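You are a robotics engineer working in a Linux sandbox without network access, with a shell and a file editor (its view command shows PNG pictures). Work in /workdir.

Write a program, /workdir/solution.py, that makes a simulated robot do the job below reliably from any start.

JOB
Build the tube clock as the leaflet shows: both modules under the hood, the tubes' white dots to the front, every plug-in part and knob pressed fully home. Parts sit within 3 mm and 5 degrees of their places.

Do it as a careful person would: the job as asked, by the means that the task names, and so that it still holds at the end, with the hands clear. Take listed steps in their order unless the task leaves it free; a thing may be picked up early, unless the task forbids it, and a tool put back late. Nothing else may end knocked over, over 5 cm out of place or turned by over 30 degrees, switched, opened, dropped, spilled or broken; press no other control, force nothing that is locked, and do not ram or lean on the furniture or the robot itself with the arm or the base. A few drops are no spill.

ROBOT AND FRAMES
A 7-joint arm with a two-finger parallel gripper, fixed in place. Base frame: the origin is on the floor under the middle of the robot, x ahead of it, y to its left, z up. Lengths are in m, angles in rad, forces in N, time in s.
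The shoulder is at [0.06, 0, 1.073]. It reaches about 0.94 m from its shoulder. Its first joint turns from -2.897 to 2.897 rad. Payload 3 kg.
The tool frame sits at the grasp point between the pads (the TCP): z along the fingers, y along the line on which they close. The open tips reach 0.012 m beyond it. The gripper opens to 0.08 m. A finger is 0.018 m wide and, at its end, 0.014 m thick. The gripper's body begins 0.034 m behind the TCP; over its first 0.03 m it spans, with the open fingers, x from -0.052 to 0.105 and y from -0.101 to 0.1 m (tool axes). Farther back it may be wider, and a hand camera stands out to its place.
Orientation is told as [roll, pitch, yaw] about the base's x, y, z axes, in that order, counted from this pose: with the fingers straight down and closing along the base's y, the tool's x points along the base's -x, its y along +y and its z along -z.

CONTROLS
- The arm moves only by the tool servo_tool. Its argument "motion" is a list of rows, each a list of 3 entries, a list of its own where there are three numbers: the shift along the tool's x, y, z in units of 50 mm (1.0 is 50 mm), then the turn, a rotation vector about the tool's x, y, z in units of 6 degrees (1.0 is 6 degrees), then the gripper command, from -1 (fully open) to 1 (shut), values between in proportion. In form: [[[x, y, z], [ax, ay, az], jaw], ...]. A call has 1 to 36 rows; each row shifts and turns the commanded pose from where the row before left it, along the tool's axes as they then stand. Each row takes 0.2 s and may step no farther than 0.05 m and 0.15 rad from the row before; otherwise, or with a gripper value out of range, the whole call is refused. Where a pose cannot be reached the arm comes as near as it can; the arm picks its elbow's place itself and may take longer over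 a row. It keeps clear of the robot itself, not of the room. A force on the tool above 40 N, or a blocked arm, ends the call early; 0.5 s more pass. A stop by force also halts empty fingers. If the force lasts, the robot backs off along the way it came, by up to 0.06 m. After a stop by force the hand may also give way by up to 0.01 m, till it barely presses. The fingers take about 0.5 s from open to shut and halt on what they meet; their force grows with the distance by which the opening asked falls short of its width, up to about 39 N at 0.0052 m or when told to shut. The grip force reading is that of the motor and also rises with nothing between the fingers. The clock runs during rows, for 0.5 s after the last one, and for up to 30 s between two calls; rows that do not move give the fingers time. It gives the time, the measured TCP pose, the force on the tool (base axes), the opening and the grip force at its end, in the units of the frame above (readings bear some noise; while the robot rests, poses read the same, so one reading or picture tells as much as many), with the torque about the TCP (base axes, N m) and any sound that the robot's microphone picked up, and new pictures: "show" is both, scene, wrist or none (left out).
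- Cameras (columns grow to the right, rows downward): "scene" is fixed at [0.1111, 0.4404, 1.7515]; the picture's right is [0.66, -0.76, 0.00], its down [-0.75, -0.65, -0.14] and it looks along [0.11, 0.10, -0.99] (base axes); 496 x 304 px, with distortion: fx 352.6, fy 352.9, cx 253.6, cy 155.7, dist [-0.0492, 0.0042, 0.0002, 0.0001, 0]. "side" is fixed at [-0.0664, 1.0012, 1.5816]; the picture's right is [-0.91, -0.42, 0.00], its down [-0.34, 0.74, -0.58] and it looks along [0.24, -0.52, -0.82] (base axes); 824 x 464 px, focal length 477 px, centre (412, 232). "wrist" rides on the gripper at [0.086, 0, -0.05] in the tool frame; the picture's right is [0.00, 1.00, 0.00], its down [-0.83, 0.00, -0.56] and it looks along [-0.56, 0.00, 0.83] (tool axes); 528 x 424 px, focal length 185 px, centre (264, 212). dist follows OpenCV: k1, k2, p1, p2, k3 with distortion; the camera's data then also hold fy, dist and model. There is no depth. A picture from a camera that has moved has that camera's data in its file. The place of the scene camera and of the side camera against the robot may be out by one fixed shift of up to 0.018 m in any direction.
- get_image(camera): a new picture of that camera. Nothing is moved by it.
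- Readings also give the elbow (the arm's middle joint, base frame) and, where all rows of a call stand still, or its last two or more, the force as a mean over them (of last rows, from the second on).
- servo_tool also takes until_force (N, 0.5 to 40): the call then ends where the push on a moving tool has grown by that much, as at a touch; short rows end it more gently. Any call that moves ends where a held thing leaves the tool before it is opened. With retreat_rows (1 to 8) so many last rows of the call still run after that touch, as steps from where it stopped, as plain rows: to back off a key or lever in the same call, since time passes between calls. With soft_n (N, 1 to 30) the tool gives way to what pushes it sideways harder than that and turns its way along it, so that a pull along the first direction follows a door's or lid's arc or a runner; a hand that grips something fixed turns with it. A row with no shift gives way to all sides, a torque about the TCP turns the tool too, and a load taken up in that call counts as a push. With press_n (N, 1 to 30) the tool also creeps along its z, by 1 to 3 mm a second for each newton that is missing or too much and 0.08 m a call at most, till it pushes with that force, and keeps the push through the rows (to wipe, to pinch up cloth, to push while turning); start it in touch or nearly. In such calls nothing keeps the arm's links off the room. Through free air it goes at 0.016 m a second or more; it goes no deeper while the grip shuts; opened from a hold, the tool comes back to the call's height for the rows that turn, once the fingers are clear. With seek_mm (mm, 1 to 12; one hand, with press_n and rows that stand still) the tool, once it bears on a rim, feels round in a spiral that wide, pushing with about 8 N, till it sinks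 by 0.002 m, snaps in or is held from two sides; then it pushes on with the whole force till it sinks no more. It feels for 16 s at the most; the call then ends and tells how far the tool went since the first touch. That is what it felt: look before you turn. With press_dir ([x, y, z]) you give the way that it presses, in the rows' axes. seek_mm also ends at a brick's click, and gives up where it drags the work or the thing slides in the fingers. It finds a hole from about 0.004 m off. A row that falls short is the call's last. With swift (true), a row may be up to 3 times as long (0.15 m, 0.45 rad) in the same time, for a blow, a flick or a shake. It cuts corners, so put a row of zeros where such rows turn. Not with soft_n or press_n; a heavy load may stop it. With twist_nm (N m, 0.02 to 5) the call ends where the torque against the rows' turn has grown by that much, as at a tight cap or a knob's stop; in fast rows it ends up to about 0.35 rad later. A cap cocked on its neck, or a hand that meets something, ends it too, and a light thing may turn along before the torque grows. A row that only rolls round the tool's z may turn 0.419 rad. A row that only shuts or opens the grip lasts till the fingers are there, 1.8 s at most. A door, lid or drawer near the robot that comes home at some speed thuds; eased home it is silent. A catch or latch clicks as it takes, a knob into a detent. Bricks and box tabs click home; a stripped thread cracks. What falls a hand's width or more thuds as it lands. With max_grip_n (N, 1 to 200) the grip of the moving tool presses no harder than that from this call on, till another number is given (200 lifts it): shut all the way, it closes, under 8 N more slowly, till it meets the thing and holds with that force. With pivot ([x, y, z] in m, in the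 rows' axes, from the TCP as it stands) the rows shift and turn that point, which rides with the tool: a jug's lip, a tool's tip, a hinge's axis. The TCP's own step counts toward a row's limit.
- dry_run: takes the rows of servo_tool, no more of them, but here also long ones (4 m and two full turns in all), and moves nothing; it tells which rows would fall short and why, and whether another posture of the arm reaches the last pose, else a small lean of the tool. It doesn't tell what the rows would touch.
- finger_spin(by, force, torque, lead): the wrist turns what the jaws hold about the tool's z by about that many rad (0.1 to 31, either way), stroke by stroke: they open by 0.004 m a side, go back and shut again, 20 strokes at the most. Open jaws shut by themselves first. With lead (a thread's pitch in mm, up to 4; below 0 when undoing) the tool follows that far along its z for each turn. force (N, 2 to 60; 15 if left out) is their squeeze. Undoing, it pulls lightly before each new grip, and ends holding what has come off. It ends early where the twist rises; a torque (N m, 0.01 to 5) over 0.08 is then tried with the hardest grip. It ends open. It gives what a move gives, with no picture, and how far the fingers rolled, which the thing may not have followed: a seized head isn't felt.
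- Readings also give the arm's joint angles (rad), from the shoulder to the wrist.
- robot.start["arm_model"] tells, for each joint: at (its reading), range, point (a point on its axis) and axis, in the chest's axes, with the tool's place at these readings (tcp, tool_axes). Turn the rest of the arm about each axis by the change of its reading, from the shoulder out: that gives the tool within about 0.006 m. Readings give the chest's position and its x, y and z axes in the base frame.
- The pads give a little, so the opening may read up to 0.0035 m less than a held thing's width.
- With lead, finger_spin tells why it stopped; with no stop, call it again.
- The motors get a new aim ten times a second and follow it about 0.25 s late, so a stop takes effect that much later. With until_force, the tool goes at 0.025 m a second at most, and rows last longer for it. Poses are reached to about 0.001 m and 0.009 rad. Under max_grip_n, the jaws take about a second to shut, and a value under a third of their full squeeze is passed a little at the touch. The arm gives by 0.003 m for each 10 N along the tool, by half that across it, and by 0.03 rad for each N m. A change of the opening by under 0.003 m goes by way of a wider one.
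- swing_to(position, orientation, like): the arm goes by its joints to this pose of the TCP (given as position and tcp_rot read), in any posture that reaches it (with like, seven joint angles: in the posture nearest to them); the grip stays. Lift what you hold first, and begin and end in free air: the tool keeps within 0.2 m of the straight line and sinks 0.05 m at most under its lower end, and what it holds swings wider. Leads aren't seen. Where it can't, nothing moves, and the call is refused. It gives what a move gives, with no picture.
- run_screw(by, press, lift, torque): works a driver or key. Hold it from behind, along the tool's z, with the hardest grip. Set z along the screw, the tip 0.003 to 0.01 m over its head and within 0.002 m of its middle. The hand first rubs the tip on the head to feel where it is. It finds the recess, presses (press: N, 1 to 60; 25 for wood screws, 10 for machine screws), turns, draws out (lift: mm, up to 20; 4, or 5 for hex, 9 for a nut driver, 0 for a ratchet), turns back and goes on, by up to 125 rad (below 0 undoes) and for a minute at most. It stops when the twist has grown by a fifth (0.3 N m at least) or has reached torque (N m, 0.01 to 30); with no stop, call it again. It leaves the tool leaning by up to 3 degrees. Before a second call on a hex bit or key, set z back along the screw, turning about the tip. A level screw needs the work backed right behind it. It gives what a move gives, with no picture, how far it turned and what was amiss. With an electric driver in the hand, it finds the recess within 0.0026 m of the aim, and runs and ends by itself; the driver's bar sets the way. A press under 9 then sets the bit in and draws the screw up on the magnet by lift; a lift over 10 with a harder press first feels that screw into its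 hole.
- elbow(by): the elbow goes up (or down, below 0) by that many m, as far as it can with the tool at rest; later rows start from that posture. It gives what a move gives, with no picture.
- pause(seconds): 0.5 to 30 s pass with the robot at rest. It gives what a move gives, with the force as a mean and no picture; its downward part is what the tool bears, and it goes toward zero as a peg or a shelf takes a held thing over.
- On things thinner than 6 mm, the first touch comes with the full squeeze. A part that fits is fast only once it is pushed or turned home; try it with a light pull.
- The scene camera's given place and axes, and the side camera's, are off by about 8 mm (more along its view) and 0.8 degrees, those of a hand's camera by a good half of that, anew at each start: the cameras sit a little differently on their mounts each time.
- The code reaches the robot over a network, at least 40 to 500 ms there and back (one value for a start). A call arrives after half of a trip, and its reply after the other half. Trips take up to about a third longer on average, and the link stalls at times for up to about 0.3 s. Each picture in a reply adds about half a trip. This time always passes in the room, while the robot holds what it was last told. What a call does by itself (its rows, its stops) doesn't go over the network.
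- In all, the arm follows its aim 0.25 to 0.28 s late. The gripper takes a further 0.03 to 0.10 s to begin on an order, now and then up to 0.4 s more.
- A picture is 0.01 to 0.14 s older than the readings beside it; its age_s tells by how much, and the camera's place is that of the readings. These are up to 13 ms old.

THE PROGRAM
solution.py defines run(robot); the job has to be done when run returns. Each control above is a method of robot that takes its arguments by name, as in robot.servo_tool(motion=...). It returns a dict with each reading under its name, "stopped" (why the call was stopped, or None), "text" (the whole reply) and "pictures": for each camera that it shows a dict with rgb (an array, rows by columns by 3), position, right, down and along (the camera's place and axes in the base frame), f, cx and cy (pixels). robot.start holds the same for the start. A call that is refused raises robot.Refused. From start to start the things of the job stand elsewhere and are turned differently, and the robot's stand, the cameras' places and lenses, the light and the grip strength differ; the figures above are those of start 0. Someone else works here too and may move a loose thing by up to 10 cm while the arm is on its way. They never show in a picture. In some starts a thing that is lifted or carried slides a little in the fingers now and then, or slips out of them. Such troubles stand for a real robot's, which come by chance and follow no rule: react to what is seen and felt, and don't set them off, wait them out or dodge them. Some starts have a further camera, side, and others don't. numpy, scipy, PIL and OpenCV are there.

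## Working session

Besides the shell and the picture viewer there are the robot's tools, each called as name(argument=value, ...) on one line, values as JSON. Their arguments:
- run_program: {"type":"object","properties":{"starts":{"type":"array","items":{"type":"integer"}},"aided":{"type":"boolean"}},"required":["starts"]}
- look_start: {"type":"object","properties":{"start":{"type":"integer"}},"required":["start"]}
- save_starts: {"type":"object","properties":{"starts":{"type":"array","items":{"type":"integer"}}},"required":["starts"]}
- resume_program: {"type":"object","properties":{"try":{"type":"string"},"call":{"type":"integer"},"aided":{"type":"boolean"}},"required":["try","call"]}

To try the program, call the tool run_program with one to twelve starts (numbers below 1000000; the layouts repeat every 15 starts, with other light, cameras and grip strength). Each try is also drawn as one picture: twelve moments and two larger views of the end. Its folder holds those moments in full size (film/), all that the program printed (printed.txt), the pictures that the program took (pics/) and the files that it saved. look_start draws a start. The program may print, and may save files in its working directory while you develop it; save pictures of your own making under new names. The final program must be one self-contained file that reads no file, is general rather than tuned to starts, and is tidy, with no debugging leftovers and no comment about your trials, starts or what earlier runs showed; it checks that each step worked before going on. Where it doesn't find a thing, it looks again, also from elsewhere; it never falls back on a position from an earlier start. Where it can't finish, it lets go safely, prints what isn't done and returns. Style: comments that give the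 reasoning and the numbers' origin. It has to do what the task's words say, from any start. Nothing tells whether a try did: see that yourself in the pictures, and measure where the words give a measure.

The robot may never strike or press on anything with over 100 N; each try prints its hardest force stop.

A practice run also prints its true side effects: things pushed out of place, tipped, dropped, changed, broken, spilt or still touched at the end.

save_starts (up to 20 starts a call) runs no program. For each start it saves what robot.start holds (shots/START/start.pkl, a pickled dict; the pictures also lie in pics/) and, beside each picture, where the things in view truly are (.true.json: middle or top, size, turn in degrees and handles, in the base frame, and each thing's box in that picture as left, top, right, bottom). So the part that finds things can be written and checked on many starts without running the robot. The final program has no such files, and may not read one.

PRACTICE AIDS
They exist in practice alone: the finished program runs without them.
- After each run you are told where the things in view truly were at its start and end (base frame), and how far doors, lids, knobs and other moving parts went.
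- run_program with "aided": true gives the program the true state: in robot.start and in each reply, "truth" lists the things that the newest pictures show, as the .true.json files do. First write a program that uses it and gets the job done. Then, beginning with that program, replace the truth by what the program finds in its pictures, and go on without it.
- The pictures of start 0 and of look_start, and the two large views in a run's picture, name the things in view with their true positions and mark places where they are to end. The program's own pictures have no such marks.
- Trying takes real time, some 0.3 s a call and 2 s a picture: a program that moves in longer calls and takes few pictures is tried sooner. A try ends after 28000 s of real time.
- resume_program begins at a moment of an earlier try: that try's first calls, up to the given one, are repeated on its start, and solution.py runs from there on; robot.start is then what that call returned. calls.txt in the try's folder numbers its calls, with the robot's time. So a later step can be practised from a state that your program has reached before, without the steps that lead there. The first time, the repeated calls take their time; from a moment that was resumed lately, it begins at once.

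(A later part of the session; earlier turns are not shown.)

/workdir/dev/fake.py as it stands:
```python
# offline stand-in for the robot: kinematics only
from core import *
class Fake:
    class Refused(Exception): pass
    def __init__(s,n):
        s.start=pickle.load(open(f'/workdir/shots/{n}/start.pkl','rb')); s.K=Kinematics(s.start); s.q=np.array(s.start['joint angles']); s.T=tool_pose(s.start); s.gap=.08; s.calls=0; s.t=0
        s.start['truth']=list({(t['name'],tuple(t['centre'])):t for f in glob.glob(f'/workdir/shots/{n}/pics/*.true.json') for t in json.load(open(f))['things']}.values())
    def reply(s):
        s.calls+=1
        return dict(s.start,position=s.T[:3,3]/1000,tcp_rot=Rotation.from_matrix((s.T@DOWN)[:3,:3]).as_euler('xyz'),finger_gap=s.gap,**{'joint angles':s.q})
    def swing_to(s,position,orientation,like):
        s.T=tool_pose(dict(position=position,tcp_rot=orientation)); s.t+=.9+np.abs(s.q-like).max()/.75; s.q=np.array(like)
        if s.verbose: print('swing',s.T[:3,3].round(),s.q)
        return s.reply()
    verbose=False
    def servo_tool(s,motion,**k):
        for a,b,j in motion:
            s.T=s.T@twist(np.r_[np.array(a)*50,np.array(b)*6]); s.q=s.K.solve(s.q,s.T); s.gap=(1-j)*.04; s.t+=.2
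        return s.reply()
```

```bash
cd /workdir && cat src/40_arm.py src/50_bench.py
```

```text
# ---------------------------------------------------------------------------
# The arm
# ---------------------------------------------------------------------------

DOWN = pose(np.diag([-1.0, 1.0, -1.0]))  # the tool at orientation zero
STILL = [0.0, 0.0, 0.0]


def tool_pose(reply):
    rotation = Rotation.from_euler("xyz", reply["tcp_rot"]).as_matrix()
    return pose(rotation, np.array(reply["position"]) * 1000) @ DOWN


def tool_at(place, yaw, tilt=0):
    """A tool pose: the camera looks along the heading yaw, and a tilt above 0 raises it."""
    return shift(*place) @ turn("z", yaw) @ turn("y", tilt) @ DOWN


def raised(tool, height):
    return moved(tool, UP * height)


class Setback(Exception):
    """A step did not go as planned."""


class Slip(Setback):
    """A part has shifted in the fingers; all else is as it was."""


class Kinematics:
    """The arm's own model of its joints, to tell beforehand how it would follow a path."""

    def __init__(self, start):
        model = start["arm_model"]
        chest = pose(np.array(start["chest axes"]).T, np.array(start["chest position"]) * 1000)
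        # Joints stay 0.1 rad from their ends, and the elbow 0.3 rad from straight, which it is at 0.47.
        self.zero, self.limits = np.array(model["at"]), np.array(model["range"]) + [0.1, -0.1]
        self.limits[3, 0] = 0.77
        self.points = apply(chest, np.array(model["point"]) * 1000)
        self.axes = unit(np.array(model["axis"]) @ chest[:3, :3].T)
        self.tool = chest @ pose(np.array(model["tool_axes"]).T, np.array(model["tcp"]) * 1000)
        self.cross = np.cross(np.eye(3)[None], self.axes[:, None])

    def forward(self, joints):
        """The tool's pose, and a point on each joint's axis with that axis."""
        angle = (joints - self.zero)[:, None, None]
        links = np.tile(np.eye(4), (7, 1, 1))
        links[:, :3, :3] += np.sin(angle) * self.cross + (1 - np.cos(angle)) * self.cross @ self.cross
        links[:, :3, 3] = self.points - (links[:, :3, :3] @ self.points[..., None])[..., 0]
        for i in range(1, 7):
            links[i] = links[i - 1] @ links[i]
        points = (links[:, :3, :3] @ self.points[..., None])[..., 0] + links[:, :3, 3]
        return links[6] @ self.tool, points, (links[:, :3, :3] @ self.axes[..., None])[..., 0]

    def solve(self, joints, goal, steps=10):
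        """The joint angles at a pose, by the least motion from these; None if there are none near."""
        free = np.ones(7)
        for _ in range(steps):
            tool, points, axes = self.forward(joints)
            # Metres and radians are weighed against each other by a lever of 0.3 m.
            error = np.r_[(goal[:3, 3] - tool[:3, 3]) / 1000,
                          0.3 * cv2.Rodrigues(goal[:3, :3] @ tool[:3, :3].T)[0].ravel()]
            size = np.linalg.norm(error)
            if size < 0.0005:
                return joints
            jacobian = np.vstack([np.cross(axes, (tool[:3, 3] - points) / 1000).T, 0.3 * axes.T]) * free
            wish = joints + jacobian.T @ np.linalg.solve(jacobian @ jacobian.T + 3e-4 * np.eye(6),
                                                         error * min(1, 0.12 / size))
            joints = np.clip(wish, *self.limits.T)
            free *= joints == wish
        return None

    def wrist_turn(self, tool):
        """How far (degrees) the last joint is from the middle of its range with the hand at about this pose."""
        # With the hand down, that joint's angle is the arm's heading less the tool's yaw.
        angle = heading(tool[:3, 3] - self.points[0]) - (heading(tool[:3, 1]) - 90)
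        return (angle - np.degrees(self.limits[6].mean()) + 180) % 360 - 180

    def posture(self, goal):
        """Joint angles with the elbow up at which the tool has this pose, or None."""
        # The search begins facing the goal: shoulder a little forward, elbow bent, hand down.
        first, last = np.radians([heading(goal[:3, 3] - self.points[0]), self.wrist_turn(goal)])
        return self.solve(np.array([first, 0.3, 0, 1.9, 0, 1.0, self.limits[6].mean() + last]), goal, 20)

    def follow(self, joints, path):
        """The joint angles at each pose of a path, or None if it takes a joint to its end."""
        found = []
        for goal in path:
            joints = self.solve(joints, goal)
            if joints is None or (joints[:, None] == self.limits).any():
                return None
            found.append(joints)
        return found


class Arm:
    """The robot's controls in mm and poses. Rows count from the commanded pose, kept here as aim."""

    def __init__(self, robot):
        self.robot, self.kinematics = robot, Kinematics(robot.start)
        self.heard = ""
        self.read(robot.start)
        self.aim, self.jaw = self.pose, max(1 - self.gap / 40, -1)

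    def read(self, reply):
        self.reply, self.pose = reply, tool_pose(reply)
        self.joints = np.array(reply["joint angles"])
        self.gap = reply["finger_gap"] * 1000
        self.force = np.array(reply.get("mean force", reply["contact_force"]))
        self.heard += f" {reply.get('heard') or ''}"

    def swing(self, goal, joints):
        """Go to a pose with all joints turning evenly."""
        orientation = Rotation.from_matrix((goal @ DOWN)[:3, :3]).as_euler("xyz")
        try:
            self.read(self.robot.swing_to(position=(goal[:3, 3] / 1000).tolist(),
                                          orientation=orientation.tolist(), like=joints.tolist()))
        except self.robot.Refused as refusal:
            raise Setback(f"a swing was refused: {refusal}") from None
        self.aim = goal
        if self.reply["stopped"] or apart(self.pose, goal)[0] > 5:
            self.aim = self.pose
            raise Setback(f"a swing fell short: {self.reply['stopped']}")

    def move(self, path, step=15.0, spin=8.0, rest=0, **options):
        """Go through poses in rows of step mm and spin degrees at most, then stand for some rows. True if not stopped."""
        rows, last = [], self.aim
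        for goal in path:
            distance, angle = apart(last, goal)
            count = max(1, int(np.ceil(max(distance / step, angle / spin) - 1e-6)))
            poses = [blend(last, goal, i / count) for i in range(count + 1)]
            for before, after in zip(poses, poses[1:]):
                six = untwist(inverse(before) @ after)
                rows.append((after, [(six[:3] / 50).tolist(), (six[3:] / 6).tolist(), self.jaw]))
            last = goal
        rows += [(last, [STILL, STILL, self.jaw])] * rest
        for first in range(0, len(rows), 36):
            poses, motion = zip(*rows[first:first + 36])
            self.read(self.robot.servo_tool(motion=list(motion), **options))
            if self.reply["stopped"] or "out of reach" in self.reply["text"]:
                self.aim = self.pose
                return False
            self.aim = poses[-1]
        return True

    def settle(self, goal, within=0.4):
        """Joint friction leaves the tool up to a mm off its aim: correct by the readings."""
        for _ in range(3):
            distance, angle = apart(self.pose, goal)
            if distance < within and angle < 0.5:
                break
            self.aim = blend(self.aim, self.pose, 0.6)
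            self.move([goal])

    def grip(self, gap):
        self.jaw = float(np.clip(1 - gap / 40, -1, 1))
        self.move([], rest=2)

    def press(self, force, path=(), rows=8, **options):
        """Push straight down with a force, through some poses and then for some rows."""
        self.move(path, spin=1.5, rest=rows, press_n=force, press_dir=(-self.aim[2, :3]).tolist(), **options)
        # The aim ends below the tool, by what the arm and its joints' friction give: 0.5 mm a newton.
        self.aim = raised(self.pose, -0.5 * max(self.force[2], 0))

    def unload(self):
        """Ease a push off, so that the tool does not lunge when it lets go."""
        if self.force[2] > 4:
            self.press(2, rows=9, soft_n=1)

# ---------------------------------------------------------------------------
# The bench: where everything is believed to be
# ---------------------------------------------------------------------------

# The mat with a border of table about it, as it shows from afar.
MAT_ON_TABLE = Kind("mat on table", [box(720, 300, (-1, 0), "mat"), box(820, 400, (-2, -1), "table")])


class Blueness(Evidence):
    """Evidence for the mat while the light's colour is not known yet."""

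    def favour(self, paint):
        blue = self.seen[..., 2] - self.seen[..., 1]
        # The mat's paint is about 15 % bluer than the greens and greys that fill most of a picture.
        like = np.exp(-((blue - np.percentile(blue, 35) - 0.15) / 0.07) ** 4)
        # The border has half the mat's area, so an even tint scores nothing.
        return like if paint == PAINT_NUMBER["mat"] else -2 * like


def find_mat(views, shoulder):
    """The mat's pose with its front towards the robot, and how well it fits."""
    evidences = [Blueness(view, []) for view in views]
    scorer, found = Scorer(MAT_ON_TABLE, evidences, 600), []
    for evidence in evidences * 2:
        # Guesses lie on the rays of mat-like pixels, at the heights of a work table.
        pixels = np.argwhere(evidence.favour(PAINT_NUMBER["mat"]) > 0.9)[:, ::-1]
        if len(pixels):
            count, eye = 1000, evidence.view.eye
            rays = evidence.view.rays(RANDOM.choice(pixels, count))
            places = eye + rays * ((RANDOM.uniform(600, 900, count) - eye[2]) / np.minimum(rays[:, 2], -0.1))[:, None]
            places[:, :2] += RANDOM.normal(0, 100, (count, 2))
            guesses = poses_at(yaws(RANDOM.uniform(0, 360, count)), places=places)
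            found.append(scorer.climb(guesses, [50, 50, 30, 0, 0, 10], keep=20, budget=160))
    if not found:
        return None, 0
    best = found[scorer.rate(np.array(found))[0].argmax()]
    if best[:3, 1] @ (best[:3, 3] - shoulder) < 0:
        best = best @ turn("z", 180)
    return best, scorer.quality(best)


class Bench:
    """All things with their poses. Those that are fitted to the base ride with it."""

    def __init__(self, mat):
        self.table, self.mat, self.holders, self.headroom = (Thing(kind, mat) for kind in (TABLE, MAT, HOLDERS, HEADROOM))
        # Until it is seen, the leaflet is taken to stand as near as it could: at the mat's back edge.
        self.leaflet, self.base = Thing(LEAFLET, mat @ shift(0, 245, -10)), Thing(BASE, mat)
        self.loose, self.fitted = [], {}

    @property
    def things(self):
        return [self.table, self.mat, self.holders, self.leaflet, self.base, *self.fitted, *self.loose]

    def without(self, *things):
        return [thing for thing in self.things if thing not in things]

    def put_mat(self, place):
        self.table.pose = self.mat.pose = self.holders.pose = self.headroom.pose = place

    def put_base(self, place):
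        self.base.pose = place
        for thing, seat in self.fitted.items():
            thing.pose = place @ seat

    def forget(self, thing):
        self.fitted.pop(thing, None)
        self.loose = [other for other in self.loose if other is not thing]

    def fit(self, thing, seat):
        self.forget(thing)
        self.fitted[thing], thing.pose = seat, self.base.pose @ seat

    def open_steps(self):
        """The leaflet's steps that are not done yet: a kind of part with its empty seats."""
        steps = [(kind, [seat for seat in seats if not any(seat is other for other in self.fitted.values())])
                 for kind, seats in STEPS]
        return [(kind, seats) for kind, seats in steps if seats]

    def add(self, thing):
        """Enter a part that has been found. One that is home counts as fitted: unsnapped, it would be 3 mm high."""
        self.forget(thing)
        self.loose.append(thing)
        for seat in dict(self.open_steps()).get(thing.kind, ()):
            off = inverse(self.base.pose @ seat) @ thing.pose
            ends = apply(off, thing.kind.hull.points) - thing.kind.hull.points
            if np.linalg.norm(off[:2, 3]) < 2.5 and abs(off[2, 3]) < 1.5 and np.abs(ends[:, 2]).max() < 2.2:
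                self.fit(thing, seat)

    def lift_out(self, kind, poses):
        """Raise poses that reach into the mat or the table."""
        corners = (inverse(self.mat.pose) @ poses)[:, :3] @ np.c_[kind.hull.points, np.ones(len(kind.hull.points))].T
        on_mat = (np.abs(corners[:, 0]) < 358) & (np.abs(corners[:, 1]) < 148)
        poses[:, 2, 3] += np.maximum((np.where(on_mat, -1, -11) - corners[:, 2]).max(axis=1), 0)
        return poses

    def lacking(self, kind):
        return KIT[kind] - sum(thing.kind is kind for thing in self.things)


class Obstacles:
    """Tells how near moving things come to some that stand still."""

    ROOMY = 20.0

    def __init__(self, things):
        self.broad = [thing for thing in things if thing.kind.broad]
        clouds = [apply(thing.pose, thing.kind.dots) for thing in things if thing.kind not in (TABLE, MAT, HEADROOM)]
        points = np.vstack(clouds + [np.zeros((1, 3))])
        self.points = points[np.argsort(points[:, 2])]

    def gap(self, movers):
        """The least distance, up to ROOMY; below 0 where they overlap."""
        least = self.ROOMY
        for mover in movers:
            corners = apply(mover.pose, mover.kind.body.points)
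            for thing in self.broad:
                least = min(least, thing.kind.body.distance(apply(inverse(thing.pose), corners)).min())
            for solid in mover.kind.body.solids:
                corners = apply(mover.pose, solid.points)
                low, high = corners.min(axis=0) - least, corners.max(axis=0) + least
                near = self.points[slice(*np.searchsorted(self.points[:, 2], [low[2], high[2]]))]
                near = near[(near[:, 0] > low[0]) & (near[:, 0] < high[0]) & (near[:, 1] > low[1]) & (near[:, 1] < high[1])]
                if len(near):
                    least = min(least, solid.distance(apply(inverse(mover.pose), near)).min())
                if least < 0:
                    return least
        return least

    def arm_gap(self, joint_points):
        """The same for the forearm, taken as balls of 105 mm radius from the elbow to the wrist."""
        centres = np.linspace(joint_points[3], joint_points[5], 4)
        near = self.points[np.searchsorted(self.points[:, 2], centres[:, 2].min() - 105 - self.ROOMY):]
        gaps = [thing.kind.body.distance(apply(inverse(thing.pose), centres)).min() for thing in self.broad]
        gaps += [np.linalg.norm(near - centre, axis=1).min() for centre in centres if len(near)]
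        return min([self.ROOMY] + [gap - 105 for gap in gaps])


class Pilot:
    """Takes the hand, and what it holds, across the bench without touching anything."""

    def __init__(self, arm, bench):
        self.arm, self.bench, self.kinematics = arm, bench, arm.kinematics
        self.held = self.grasp = None  # the part in the hand, and how it sits there

    def movers(self, tool):
        load = [Thing(self.held.kind, tool @ inverse(self.grasp.pose))] if self.held else []
        return hand(tool, self.arm.gap) + load

    def airspace(self):
        """What the hand keeps clear of on its way: all things, and wherever a part could be unseen."""
        return Obstacles(self.bench.without(self.held) + [self.bench.headroom])

    def gap_at(self, joints, obstacles):
        tool, points, _ = self.kinematics.forward(joints)
        return min(obstacles.gap(self.movers(tool)), obstacles.arm_gap(points))

    def swing_is_free(self, first, last, obstacles):
        """Whether a swing keeps 15 mm off everything, or as far as its ends do."""
        # A step of 0.03 rad moves the hand by 25 mm at the most.
        count = int(np.abs(last - first).max() / 0.03) + 2
        needed = min(15, self.gap_at(first, obstacles) - 2, self.gap_at(last, obstacles) - 2)
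        return all(self.gap_at(joints, obstacles) > needed for joints in np.linspace(first, last, count)[1:-1])

    def above(self, tool, joints, level):
        """The pose straight over this one, at a level over the mat or as near to it as the arm gets."""
        top = self.bench.mat.pose[2, 3] + level
        while tool[2, 3] < top - 10:
            higher = raised(tool, min(40, top - tool[2, 3]))
            found = self.kinematics.solve(joints, higher)
            if found is None:
                break
            tool, joints = higher, found
        return tool, joints

    def rise(self):
        """Go straight up out of the things."""
        arm, obstacles = self.arm, self.airspace()
        height = next((h for h in range(0, 200, 10) if obstacles.gap(self.movers(raised(arm.pose, h))) > 13), 200)
        if height:
            arm.move([raised(arm.aim, height)], step=8)

    def travel(self, goal, joints):
        """Swing to a pose, directly if the way is free, else by way of higher poses."""
        arm, obstacles = self.arm, self.airspace()
        for level in (0, 150, 190, 240, 300, 370):
            route = [(arm.aim, arm.joints), self.above(arm.aim, arm.joints, level),
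                     self.above(goal, joints, level), (goal, joints)]
            legs = [(first, *last) for (_, first), last in zip(route, route[1:]) if last[1] is not first]
            if all(self.swing_is_free(first, last, obstacles) for first, _, last in legs):
                for first, tool, last in legs:
                    # A swing that bows far from the straight line is refused, so a wide one goes in pieces.
                    pieces = int(np.abs(last - first)[:6].max() / 1.0) + 1
                    for between in np.linspace(first, last, pieces + 1)[1:-1]:
                        arm.swing(self.kinematics.forward(between)[0], between)
                    arm.swing(tool, last)
                return
        raise Setback("there is no free way for the hand")
```

```bash
cd /workdir && cat src/60_eyes.py; cat dev/seq.py dev/note.py dev/rep.py
```

```text
# ---------------------------------------------------------------------------
# Looking
# ---------------------------------------------------------------------------

# Pictures that cover the bench twice: the point looked at (mat's frame), the heading (0 is towards
# the back) and the tool's tilt. The unlike headings and tilts also fix the camera's place on the hand.
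SURVEY = [((0, -20), 0, -20), ((-260, 0), 0, 0), ((-270, 20), 110, -10), ((-40, 30), 90, 25),
          ((0, 50), 180, 0), ((260, 20), 130, 15), ((270, 0), -20, 0)]
FLAT = np.array([1, 1, 0, 0, 0, 1])  # the freedom of a thing that slides on the mat


class Eyes:
    """Takes pictures with the hand's camera and keeps the bench up to date by them."""

    def __init__(self, pilot, start):
        self.pilot, self.arm, self.bench = pilot, pilot.arm, pilot.bench
        self.mount = inverse(tool_pose(start)) @ camera_pose(start["pictures"]["wrist"])

    def snap(self):
        arm, pilot = self.arm, self.pilot
        arm.move([], rest=1, show="wrist")
        if pilot.held:
            pilot.held.pose = arm.pose @ inverse(pilot.grasp.pose)
        view = View(arm.reply["pictures"]["wrist"], arm.pose, hand(arm.pose, arm.gap))
        view.pose = arm.pose @ self.mount
        view.balance(self.bench.things)
        return view

    def viewpoint(self, target, yaw, tilt, distance):
        """A free pose, with its joint angles, from which the camera faces a point much as asked."""
        obstacles = self.pilot.airspace()
        choices = itertools.product(range(-160, 181, 20), (tilt, tilt - 15, tilt - 30, tilt + 15), (1, 1.15, 1.3, 1.6))
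        for swerve, slant, stretch in sorted(choices, key=lambda c: abs(c[0]) + 1.5 * abs(c[1] - tilt) + 120 * c[2]):
            tool = tool_at((0, 0, 0), yaw + swerve, slant)
            tool = moved(tool, target - apply(tool @ self.mount, UP * distance * stretch))
            if obstacles.gap(self.pilot.movers(tool)) > 13:
                joints = self.pilot.kinematics.posture(tool)
                if joints is not None and self.pilot.gap_at(joints, obstacles) > 12:
                    return tool, joints
        raise Setback("there is no place to look from")

    def look(self, target, yaw, tilt=0, distance=150):
        self.pilot.travel(*self.viewpoint(target, yaw, tilt, distance))
        return self.snap()

    def sweep(self, swerve=0):
        """The survey's pictures; a swerve takes them from other sides."""
        mat = self.bench.mat.pose
        return [self.look(apply(mat, (*point, 0)), heading(mat[:3, 1]) + yaw + swerve, tilt, 310)
                for point, yaw, tilt in SURVEY]

    def evidences(self, thing, views, reach=0):
        """What the pictures show about a thing's place, and so much farther, that the others do not explain."""
        others = self.bench.without(thing, *(self.bench.fitted if thing is self.bench.base else ()))
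        return [Evidence(view.about(thing.middle, thing.kind.body.radius + reach), others) for view in views]

    def nudge(self, thing, views, spread, axes=np.eye(3), reaches=(3, 2, 2)):
        """Fit a thing's edges to the pictures by shifts and turns about its middle. Gives the share found."""
        start, frame = thing.pose, pose(axes, thing.middle)
        subjects = [thing] + (list(self.bench.fitted) if thing is self.bench.base else [])

        def place(numbers):
            thing.pose = frame @ twist(numbers) @ inverse(frame) @ start
            if thing is self.bench.base:
                self.bench.put_base(thing.pose)

        numbers, share = adjust(views, subjects, self.bench.things, place, np.maximum(spread, 1e-3), reaches)
        place(numbers)
        return share

    def slide(self, kind, evidences, xs, ys, yaw, height=0):
        """The best pose for a large thing that lies flat, within bounds in the mat's frame, and its quality."""
        scorer, count = Scorer(kind, evidences, 400), 1500
        places = np.c_[RANDOM.uniform(*xs, count), RANDOM.uniform(*ys, count), np.full(count, height)]
        guesses = self.bench.mat.pose @ poses_at(yaws(RANDOM.uniform(-yaw, yaw, count)), places=places)
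        best = scorer.climb(guesses, FLAT * [15, 15, 0, 0, 0, 6], rounds=10, keep=16, budget=128)
        return best, scorer.quality(best)

    def find_base(self, views):
        """Find the base anywhere near the mat's middle, with the hood on it or without."""
        bench = self.bench
        evidences = [Evidence(view, [bench.table, bench.mat, bench.holders, bench.leaflet]) for view in views]
        found = [self.slide(kind, evidences, (-150, 150), (-100, 170), 40) for kind in (BASE, COVERED)]
        place, quality = max(found, key=lambda result: result[1])
        note("base", *(result[1] for result in found))
        if quality < 0.1:
            raise Setback("the base is not in sight")
        bench.put_base(place)

    def find_hood(self, views):
        """Find the hood on the mat, on the base or, however it leans, on other things."""
        bench = self.bench
        evidences = [Evidence(view, bench.things) for view in views]
        scorer, lift_out = Scorer(HOOD, evidences, 400), functools.partial(bench.lift_out, HOOD)
        # Its ends look alike; a turn of under 90 degrees keeps the side in front that was there.
        flat = [self.slide(HOOD, evidences, (-330, 330), (-200, 200), 85, height)[0] for height in (0, 0, 35)]
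        guesses = np.repeat(flat + [raised(bench.base.pose, 22)], 5, axis=0)
        hood = Thing(HOOD, scorer.climb(guesses, [6, 6, 6, 8, 3, 2], keep=20, budget=200, mend=lift_out))
        note("hood", scorer.quality(hood.pose), hood)
        if scorer.quality(hood.pose) < 0.3:
            raise Setback("the hood is not in sight")
        bench.loose.append(hood)
        self.nudge(hood, views, [5, 5, 5, 5, 2, 2], reaches=(5, 3, 2))
        self.nudge(bench.base, views, FLAT * [5, 5, 0, 0, 0, 2], reaches=(5, 3, 2, 2))
        note("hood", hood)
        bench.add(hood)

    def stand_up(self, thing, within):
        """A thing that seems to lean by only a little stands on its flat end. True if this one does."""
        upright = lean(thing.pose) < within
        if upright:
            thing.pose = poses_at(yaws([heading(thing.pose[:3, 0])]), thing.kind.body.middle, thing.middle)[0]
        return upright

    def calibrate(self, views):
        """Find the mat, base and hood closely, and with them the camera's true place on the hand."""
        bench = self.bench
        mat, mount = bench.mat.pose, self.mount

        def place_mat(numbers):
            bench.put_mat(mat @ twist([*numbers[:3], 0, 0, numbers[3]]))

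        place_mat(adjust(views, [bench.mat], [bench.table, bench.mat], place_mat, [40, 40, 30, 3], (28, 16, 8, 5))[0])
        for view in views:
            view.balance([bench.table, bench.mat])
        evidences = [Evidence(view, [bench.table, bench.mat, bench.holders]) for view in views]
        leaflet, quality = self.slide(LEAFLET, evidences, (-300, 300), (245, 450), 30, -10)
        if quality > 0.2:
            bench.leaflet.pose = leaflet
        self.find_base(views)
        hood, quality = self.slide(HOOD, evidences, (-150, 150), (-150, 120), 60)
        if quality < 0.2:
            raise Setback("the hood is not in sight")
        bench.loose = [Thing(HOOD, hood)]
        mat = bench.mat.pose
        base, hood = inverse(mat) @ bench.base.pose, inverse(mat) @ hood

        def place(numbers):
            place_mat(numbers)
            bench.put_base(bench.mat.pose @ base @ twist([*numbers[4:6], 0, 0, 0, numbers[6]]))
            bench.loose[0].pose = bench.mat.pose @ hood @ twist([*numbers[7:9], 0, 0, 0, numbers[9]])
            self.mount = mount @ twist(numbers[10:])
            for view in views:
                view.pose = view.tool @ self.mount

        numbers, share = adjust(views, [bench.mat, bench.holders, bench.base, bench.loose[0]], bench.things, place,
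                                [5, 5, 8, 1] + [5, 5, 2] * 2 + [5] * 3 + [1] * 3, (8, 5, 3, 2, 2))
        place(numbers)
        note("calibrated", share, untwist(inverse(mount) @ self.mount))
        if share < 0.5:
            raise Setback("the pictures do not agree")
        self.nudge(bench.leaflet, views, FLAT * [8, 8, 0, 0, 0, 3], reaches=(8, 5, 3))
        note("leaflet", bench.leaflet)

    def spot(self, views):
        """Find the parts that the bench lacks among what the pictures show and nothing known explains."""
        bench = self.bench
        evidences = [Evidence(view, bench.things) for view in views]
        # A grid over the table as far as a part could have been moved or have rolled.
        points = apply(bench.mat.pose, np.mgrid[-500:501:4, -240:290:4, -2:80:7].reshape(3, -1).T)
        points = points[LEAFLET.body.distance(apply(inverse(bench.leaflet.pose), points)) > 10]
        located = [e.locate((e.projection @ np.c_[points, np.ones(len(points))].T).astype(np.float32)) for e in evidences]
        witnesses = sum(seen.astype(np.float32) for _, seen in located)
        for kind in KIT:
            tried, misses = np.zeros(len(points), bool), 0
            while bench.lacking(kind) and misses < 3 and kind is not HOOD:
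                votes = sum(cv2.blur(evidence.favour(kind.mark), (3, 3)).ravel()[index] * seen
                            for evidence, (index, seen) in zip(evidences, located)) / (witnesses + 1)
                mark = points[np.where(tried, -1, votes).argmax()]
                tried |= np.linalg.norm(points - mark, axis=1) < 25
                note("seed", kind.name, apply(inverse(bench.mat.pose), mark), votes.max())
                # From afar the tubes and the lamp are the same dark colour.
                thing = self.inspect(mark, [kind] + [LAMP] * (kind is TUBE and bench.lacking(LAMP)))
                if thing:
                    for evidence in evidences:
                        evidence.explain(thing)
                else:
                    misses += 1

    def inspect(self, point, kinds):
        """Look closely at a point from three sides. A part of these kinds that is there joins the bench."""
        bench = self.bench
        views = [self.look(point, heading(bench.mat.pose[:3, 1]) + side, -10) for side in (0, 100, -130)]
        evidences = [Evidence(view.about(point, 70), bench.things) for view in views]
        for kind in kinds:
            thing = self.recognise(kind, point, evidences)
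            if thing:
                bench.loose.append(thing)
                share = self.nudge(thing, views, [2, 2, 2, 6, 6, 6])
                note("found", share, thing)
                if share > 0.45:
                    self.orient(thing, views)
                    bench.add(thing)
                    note("  fine", thing, thing.oriented)
                    return thing
                bench.forget(thing)
        return None

    def recognise(self, kind, point, evidences):
        """The part that best explains the pictures with any of its solids at a point, or None."""
        scorer, count = Scorer(kind, evidences), 6000
        anchors = RANDOM.choice([solid.middle for solid in kind.looks.solids], count)
        guesses = poses_at(resting(kind, count), anchors, point + RANDOM.normal(0, 6, (count, 3)))
        best = scorer.climb(guesses, [3, 3, 3, 14, 14, 20], rounds=18, mend=functools.partial(self.bench.lift_out, kind))
        note("quality", scorer.quality(best))
        return Thing(kind, best) if scorer.quality(best) > 0.2 else None

    def orient(self, thing, views):
        """Settle what the outline leaves open: which end of a knob is up, and where a tube's dot is."""
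        kind = thing.kind
        if kind is KNOB:
            self.find_detail(thing, BORE, np.array([np.eye(4), shift(0, 0, 16) @ turn("x", 180)]), views)
        upright = self.stand_up(thing, 8 if kind is KNOB else 4)
        if upright:
            self.nudge(thing, views, [2, 2, 2, 0, 0, 4])
        thing.oriented = kind is not TUBE
        if kind is TUBE:
            spins = poses_at(yaws(np.arange(0, 360, 2)))
            self.find_detail(thing, DOT, spins, views)
            # The dot's edges tell the turn to half a degree, but only when seen from straight ahead.
            for _ in range(3 * upright):
                facing = heading(thing.pose[:3, 1])
                views = views + [self.look(apply(thing.pose, (0, 0, 25)), facing, -20)]
                if self.find_detail(thing, DOT, spins, views) and (views[-1].eye - thing.middle) @ thing.pose[:3, 1] < -60:
                    thing.oriented = True
                    self.nudge(thing, views[-1:], [0.3, 0.3, 0.3, 0, 0, 4])
                    break

    def find_detail(self, thing, detail, changes, views):
        """Of poses that look alike but for a small detail, take the best. True if the detail shows."""
        poses = thing.pose @ changes
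        merit, sight = Scorer(detail, self.evidences(thing, views), 2000).rate(poses)
        merit -= 0.3 * sight  # the paint round the detail scores up to that share
        note("  detail", merit.max(), merit.min(), sight[merit.argmax()])
        thing.pose = poses[merit.argmax()]
        return merit.max() > 1.5

    def missing(self, views):
        """The parts whose places the pictures show, and show to be empty."""
        gone = []
        for thing in self.bench.loose + list(self.bench.fitted):
            near = [view for view in views if view.contains(view.project(thing.middle), 10)
                    and np.linalg.norm(view.eye - thing.middle) < 420]
            if near and thing is not self.pilot.held:
                merit, sight = Scorer(thing.kind, self.evidences(thing, near)).rate(thing.pose[None])
                if merit[0] < 0: note("  watch", merit[0] / (sight[0] + 50), sight[0], thing)
                if merit[0] < -0.25 * (sight[0] + 50):
                    gone.append(thing)
        return gone

    def confirm(self, thing, view):
        """Whether a picture shows a thing within 3 mm of its believed place, which it then corrects."""
        before = thing.pose
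        share = self.nudge(thing, [view], FLAT * [2, 2, 0, 0, 0, 1])
        note("confirm", thing.kind.name, share, untwist(inverse(before) @ thing.pose))
        return share > 0.4 and apart(before, thing.pose)[0] < 3

    def check_grasp(self, view):
        """Correct the grasp by a picture of the part in the hand. Gives how far it has slid and swung, or None.

        One picture tells distance poorly, but the pads leave only two freedoms: to slide down
        between them and to swing about the line on which they close.
        """
        pilot, thing, expected = self.pilot, self.pilot.held, self.pilot.held.pose
        across = view.tool[:3, 1]
        ahead = unit(np.cross(across, -UP))
        frame = pose(np.c_[ahead, across, np.cross(ahead, across)], apply(expected, pilot.grasp.contact.mean(axis=0)))

        def slipped(numbers):
            return frame @ turn("y", numbers[4]) @ twist(numbers * (np.arange(6) != 4)) @ inverse(frame) @ expected

        def refined(start):
            def place(numbers):
                thing.pose = slipped(start + numbers)

            spread = [0.5 if thing.kind is HOOD else 0.05, 0.2, 1.5, 0.3, 2, 0.3]
            numbers, share = adjust([view], [thing], self.bench.things, place, spread, (3, 2, 2))
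            return share, start + numbers

        share, slip = refined(np.zeros(6))
        if share < 0.65:
            # Edges lead to the truth from 2 mm away; a wide swing is found by the colours first.
            slips = np.array([(0, 0, slide, 0, swing, 0) for slide in range(-8, 32) for swing in range(-120, 121, 4)])
            scorer = Scorer(thing.kind, self.evidences(thing, [view], 45))
            starts = [slips[scorer.rate(np.array([slipped(slip) for slip in slips]))[0].argmax()]]
            starts += [np.array([0, 0, slide, 0, 0, 0]) for slide in range(-3, 22, 3) if slide]
            share, slip = max([(share + 0.1, slip)] + [refined(start) for start in starts], key=lambda fit: fit[0])
        note("in hand", share, slip)
        if share < 0.42:
            return None
        thing.pose = slipped(slip)
        pilot.grasp = Grasp(thing.kind, inverse(thing.pose) @ view.tool, pilot.grasp.width)
        return abs(slip[2]), abs(slip[4])
# offline planner sequence from a logged state: seq.py RUN IDX
from rep import *
from fake import Fake
def job_at(run,i):
    L=Log(run); e,bench=L.state(i); n=int(run.split('start')[1])%15
    job=Job(Fake(n)); job.bench=bench; job.pilot=Pilot(job.arm,bench); job.hands=A(); CTX['pilot']=job.pilot
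    for t in list(bench.fitted):
        bench.fitted[t]=min((s for k,ss in STEPS if k is t.kind for s in ss),key=lambda s:apart(s,bench.fitted[t])[0])
    for t in bench.loose: t.oriented=lean(t.pose)<5 or t.kind is not TUBE
    def done(plan,seat=None):
        t=plan.thing; t.pose=plan.goal; t.oriented=True
        if seat is not None: bench.forget(t); bench.fitted[t]=seat
    job.hands.plug=job.hands.set_down=done
    return job,L
if __name__=='__main__':
    job,L=job_at(sys.argv[1],int(sys.argv[2]))
    for i in range(int(sys.argv[3]) if len(sys.argv)>3 else 20):
        if job.open_steps():
            t=time.time(); job.advance(*job.open_steps()[0]); print('   %.1f s'%(time.time()-t))

# ---- development only ----
import pickle, time, atexit
CTX = {'log': [], 'truth': {}}
def fmt(x):
    M = CTX.get('bench').mat.pose if CTX.get('bench') else np.eye(4)
    if isinstance(x, Thing):
        P = inverse(M) @ x.pose; s = f"<{x.kind.name.split()[0]} {fmt(P[:3,3])} t{lean(P):.1f} y{heading(P[:3,0]):.1f}"
        T = [t for t in CTX['truth'].values() if x.kind.name.split()[0].replace('knob','brass') in t['name'] and t['name'] != 'clock']
        if T:
            t = min(T, key=lambda t: np.linalg.norm(np.array(t['centre'])*1000-x.middle))
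            R = CTX['arm'].pose[:3,:3] if CTX.get('pilot') and CTX['pilot'].held is x else M[:3,:3]
            s += f" err{fmt((x.middle-np.array(t['centre'])*1000)@R)} t{t['tilt']} y{t['yaw']+45:.0f}"
        return s+'>'
    if isinstance(x, Plan):
        g = x.grasp; v = lambda w: 'held' if w is None else f"(y{(heading((inverse(M)@w.tool)[:3,1])+360)%360-180:.0f} t{lean(w.tool@DOWN):.0f} o{w.opening:.0f} r{w.room:.0f})"
        return f"[cost {x.cost:.1f} tcp{fmt(g.pose[:3,3])} tilt {g.tilt:.0f} {v(x.fetch)} -> {fmt((inverse(M)@x.goal)[:3,3])} t{lean(x.goal):.0f} {v(x.bring)}]"
    if isinstance(x, (np.ndarray, list)) and len(x) and not isinstance(x[0], str):
        d = 2 if np.abs(x).max() < .5 else 1
        return '('+' '.join(f"{round(float(a),d)+0:g}" for a in np.ravel(x))+')'
    if isinstance(x, (float, np.floating)): return f"{x:.2f}"
    return str(x)[:60]
def note(*a):
    arm = CTX.get('arm')
    print(f"{arm.reply['time_s']:.0f}/{CTX.get('calls',0)}/{len(CTX['log'])}" if arm else '', *map(fmt, a), file=CTX.get('out'), flush=True)
_read, _snap, _einit = Arm.read, Eyes.snap, Eyes.__init__
def read(self, reply):
    _read(self, reply); CTX['calls'] = CTX.get('calls', -1)+1; CTX['arm'] = self
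    if reply.get('pictures') and reply.get('truth'): CTX['truth'] = {i: t for i, t in enumerate(reply['truth'])}
    if reply.get('heard') and 'snap' not in reply['heard']: note('HEARD', reply['heard'])
    if reply['stopped'] and 'as much as was asked' not in reply['stopped']: note('    STOP', reply['stopped'][:60], reply['stopped'][60:120])
def snap(self):
    v = _snap(self); a = self.arm; b = self.bench
    CTX['log'].append(dict(T=a.pose, gap=a.gap, pic=a.reply['pictures']['wrist'], truth=a.reply.get('truth'), q=a.joints, mount=self.mount, mat=b.mat.pose, t=a.reply['time_s'],
        leaflet=b.leaflet.pose, base=b.base.pose, things=[(t.kind.name, t.pose, t in b.fitted, t is self.pilot.held) for t in list(b.fitted)+b.loose]))
    return v
def einit(self, *a):
    _einit(self, *a); CTX['bench'] = self.bench; CTX['mount'] = self.mount; CTX['pilot'] = self.pilot; CTX['mat'] = self.bench.mat.pose
Arm.read, Eyes.snap, Eyes.__init__ = read, snap, einit
_sinit = Setback.__init__
def sinit(self, *a):
    Exception.__init__(self, *a); note('SETBACK', *a)
Setback.__init__ = sinit
_run = run
def run(robot):
    t = time.process_time(); CTX['out'] = open('notes.txt', 'w')
    try: _run(robot)
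    finally:
        pickle.dump(dict(log=CTX['log'], mat=CTX.get('mat'), mount=CTX.get('mount')), open('log.pkl', 'wb')); note('END cpu', time.process_time()-t)
from core import *
class A: pass
KINDS={k.name:k for k in KIT}
class Log:
    def __init__(s,run):
        s.D=pickle.load(open(glob.glob(f'/workdir/runs/{run}*')[0]+'/log.pkl','rb')); s.L=s.D['log']
    def state(s,i):
        l=s.L[i]; b=Bench(l['mat']); b.leaflet.pose=l['leaflet']; b.base.pose=l['base']; e=Eyes.__new__(Eyes); e.bench=b; e.mount=l['mount']; e.pilot=A(); e.pilot.held=None
        for n,P,f,h in l['things']:
            t=Thing(KINDS[n],P)
            if f: b.fitted[t]=inverse(b.base.pose)@P
            else: b.loose.append(t)
            if h: e.pilot.held=t; e.pilot.grasp=Grasp(t.kind,inverse(P)@l['T'],min({p[2] for p in t.kind.pinches},key=lambda w:abs(w-1.7-l['gap'])))
        s.e,s.b=e,b; CTX['bench']=b; s.truth(i); return e,b
    def truth(s,i): CTX['truth']=dict(enumerate(s.L[i]['truth'] or []))
    def view(s,i):
        l=s.L[i]; v=View(l['pic'],l['T'],hand(l['T'],l['gap'])); v.pose=l['T']@s.e.mount; v.balance(s.b.things); return v
def show(ims,cols,scale=1): mont(ims,cols,scale,'/workdir/pics/a.png')
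```

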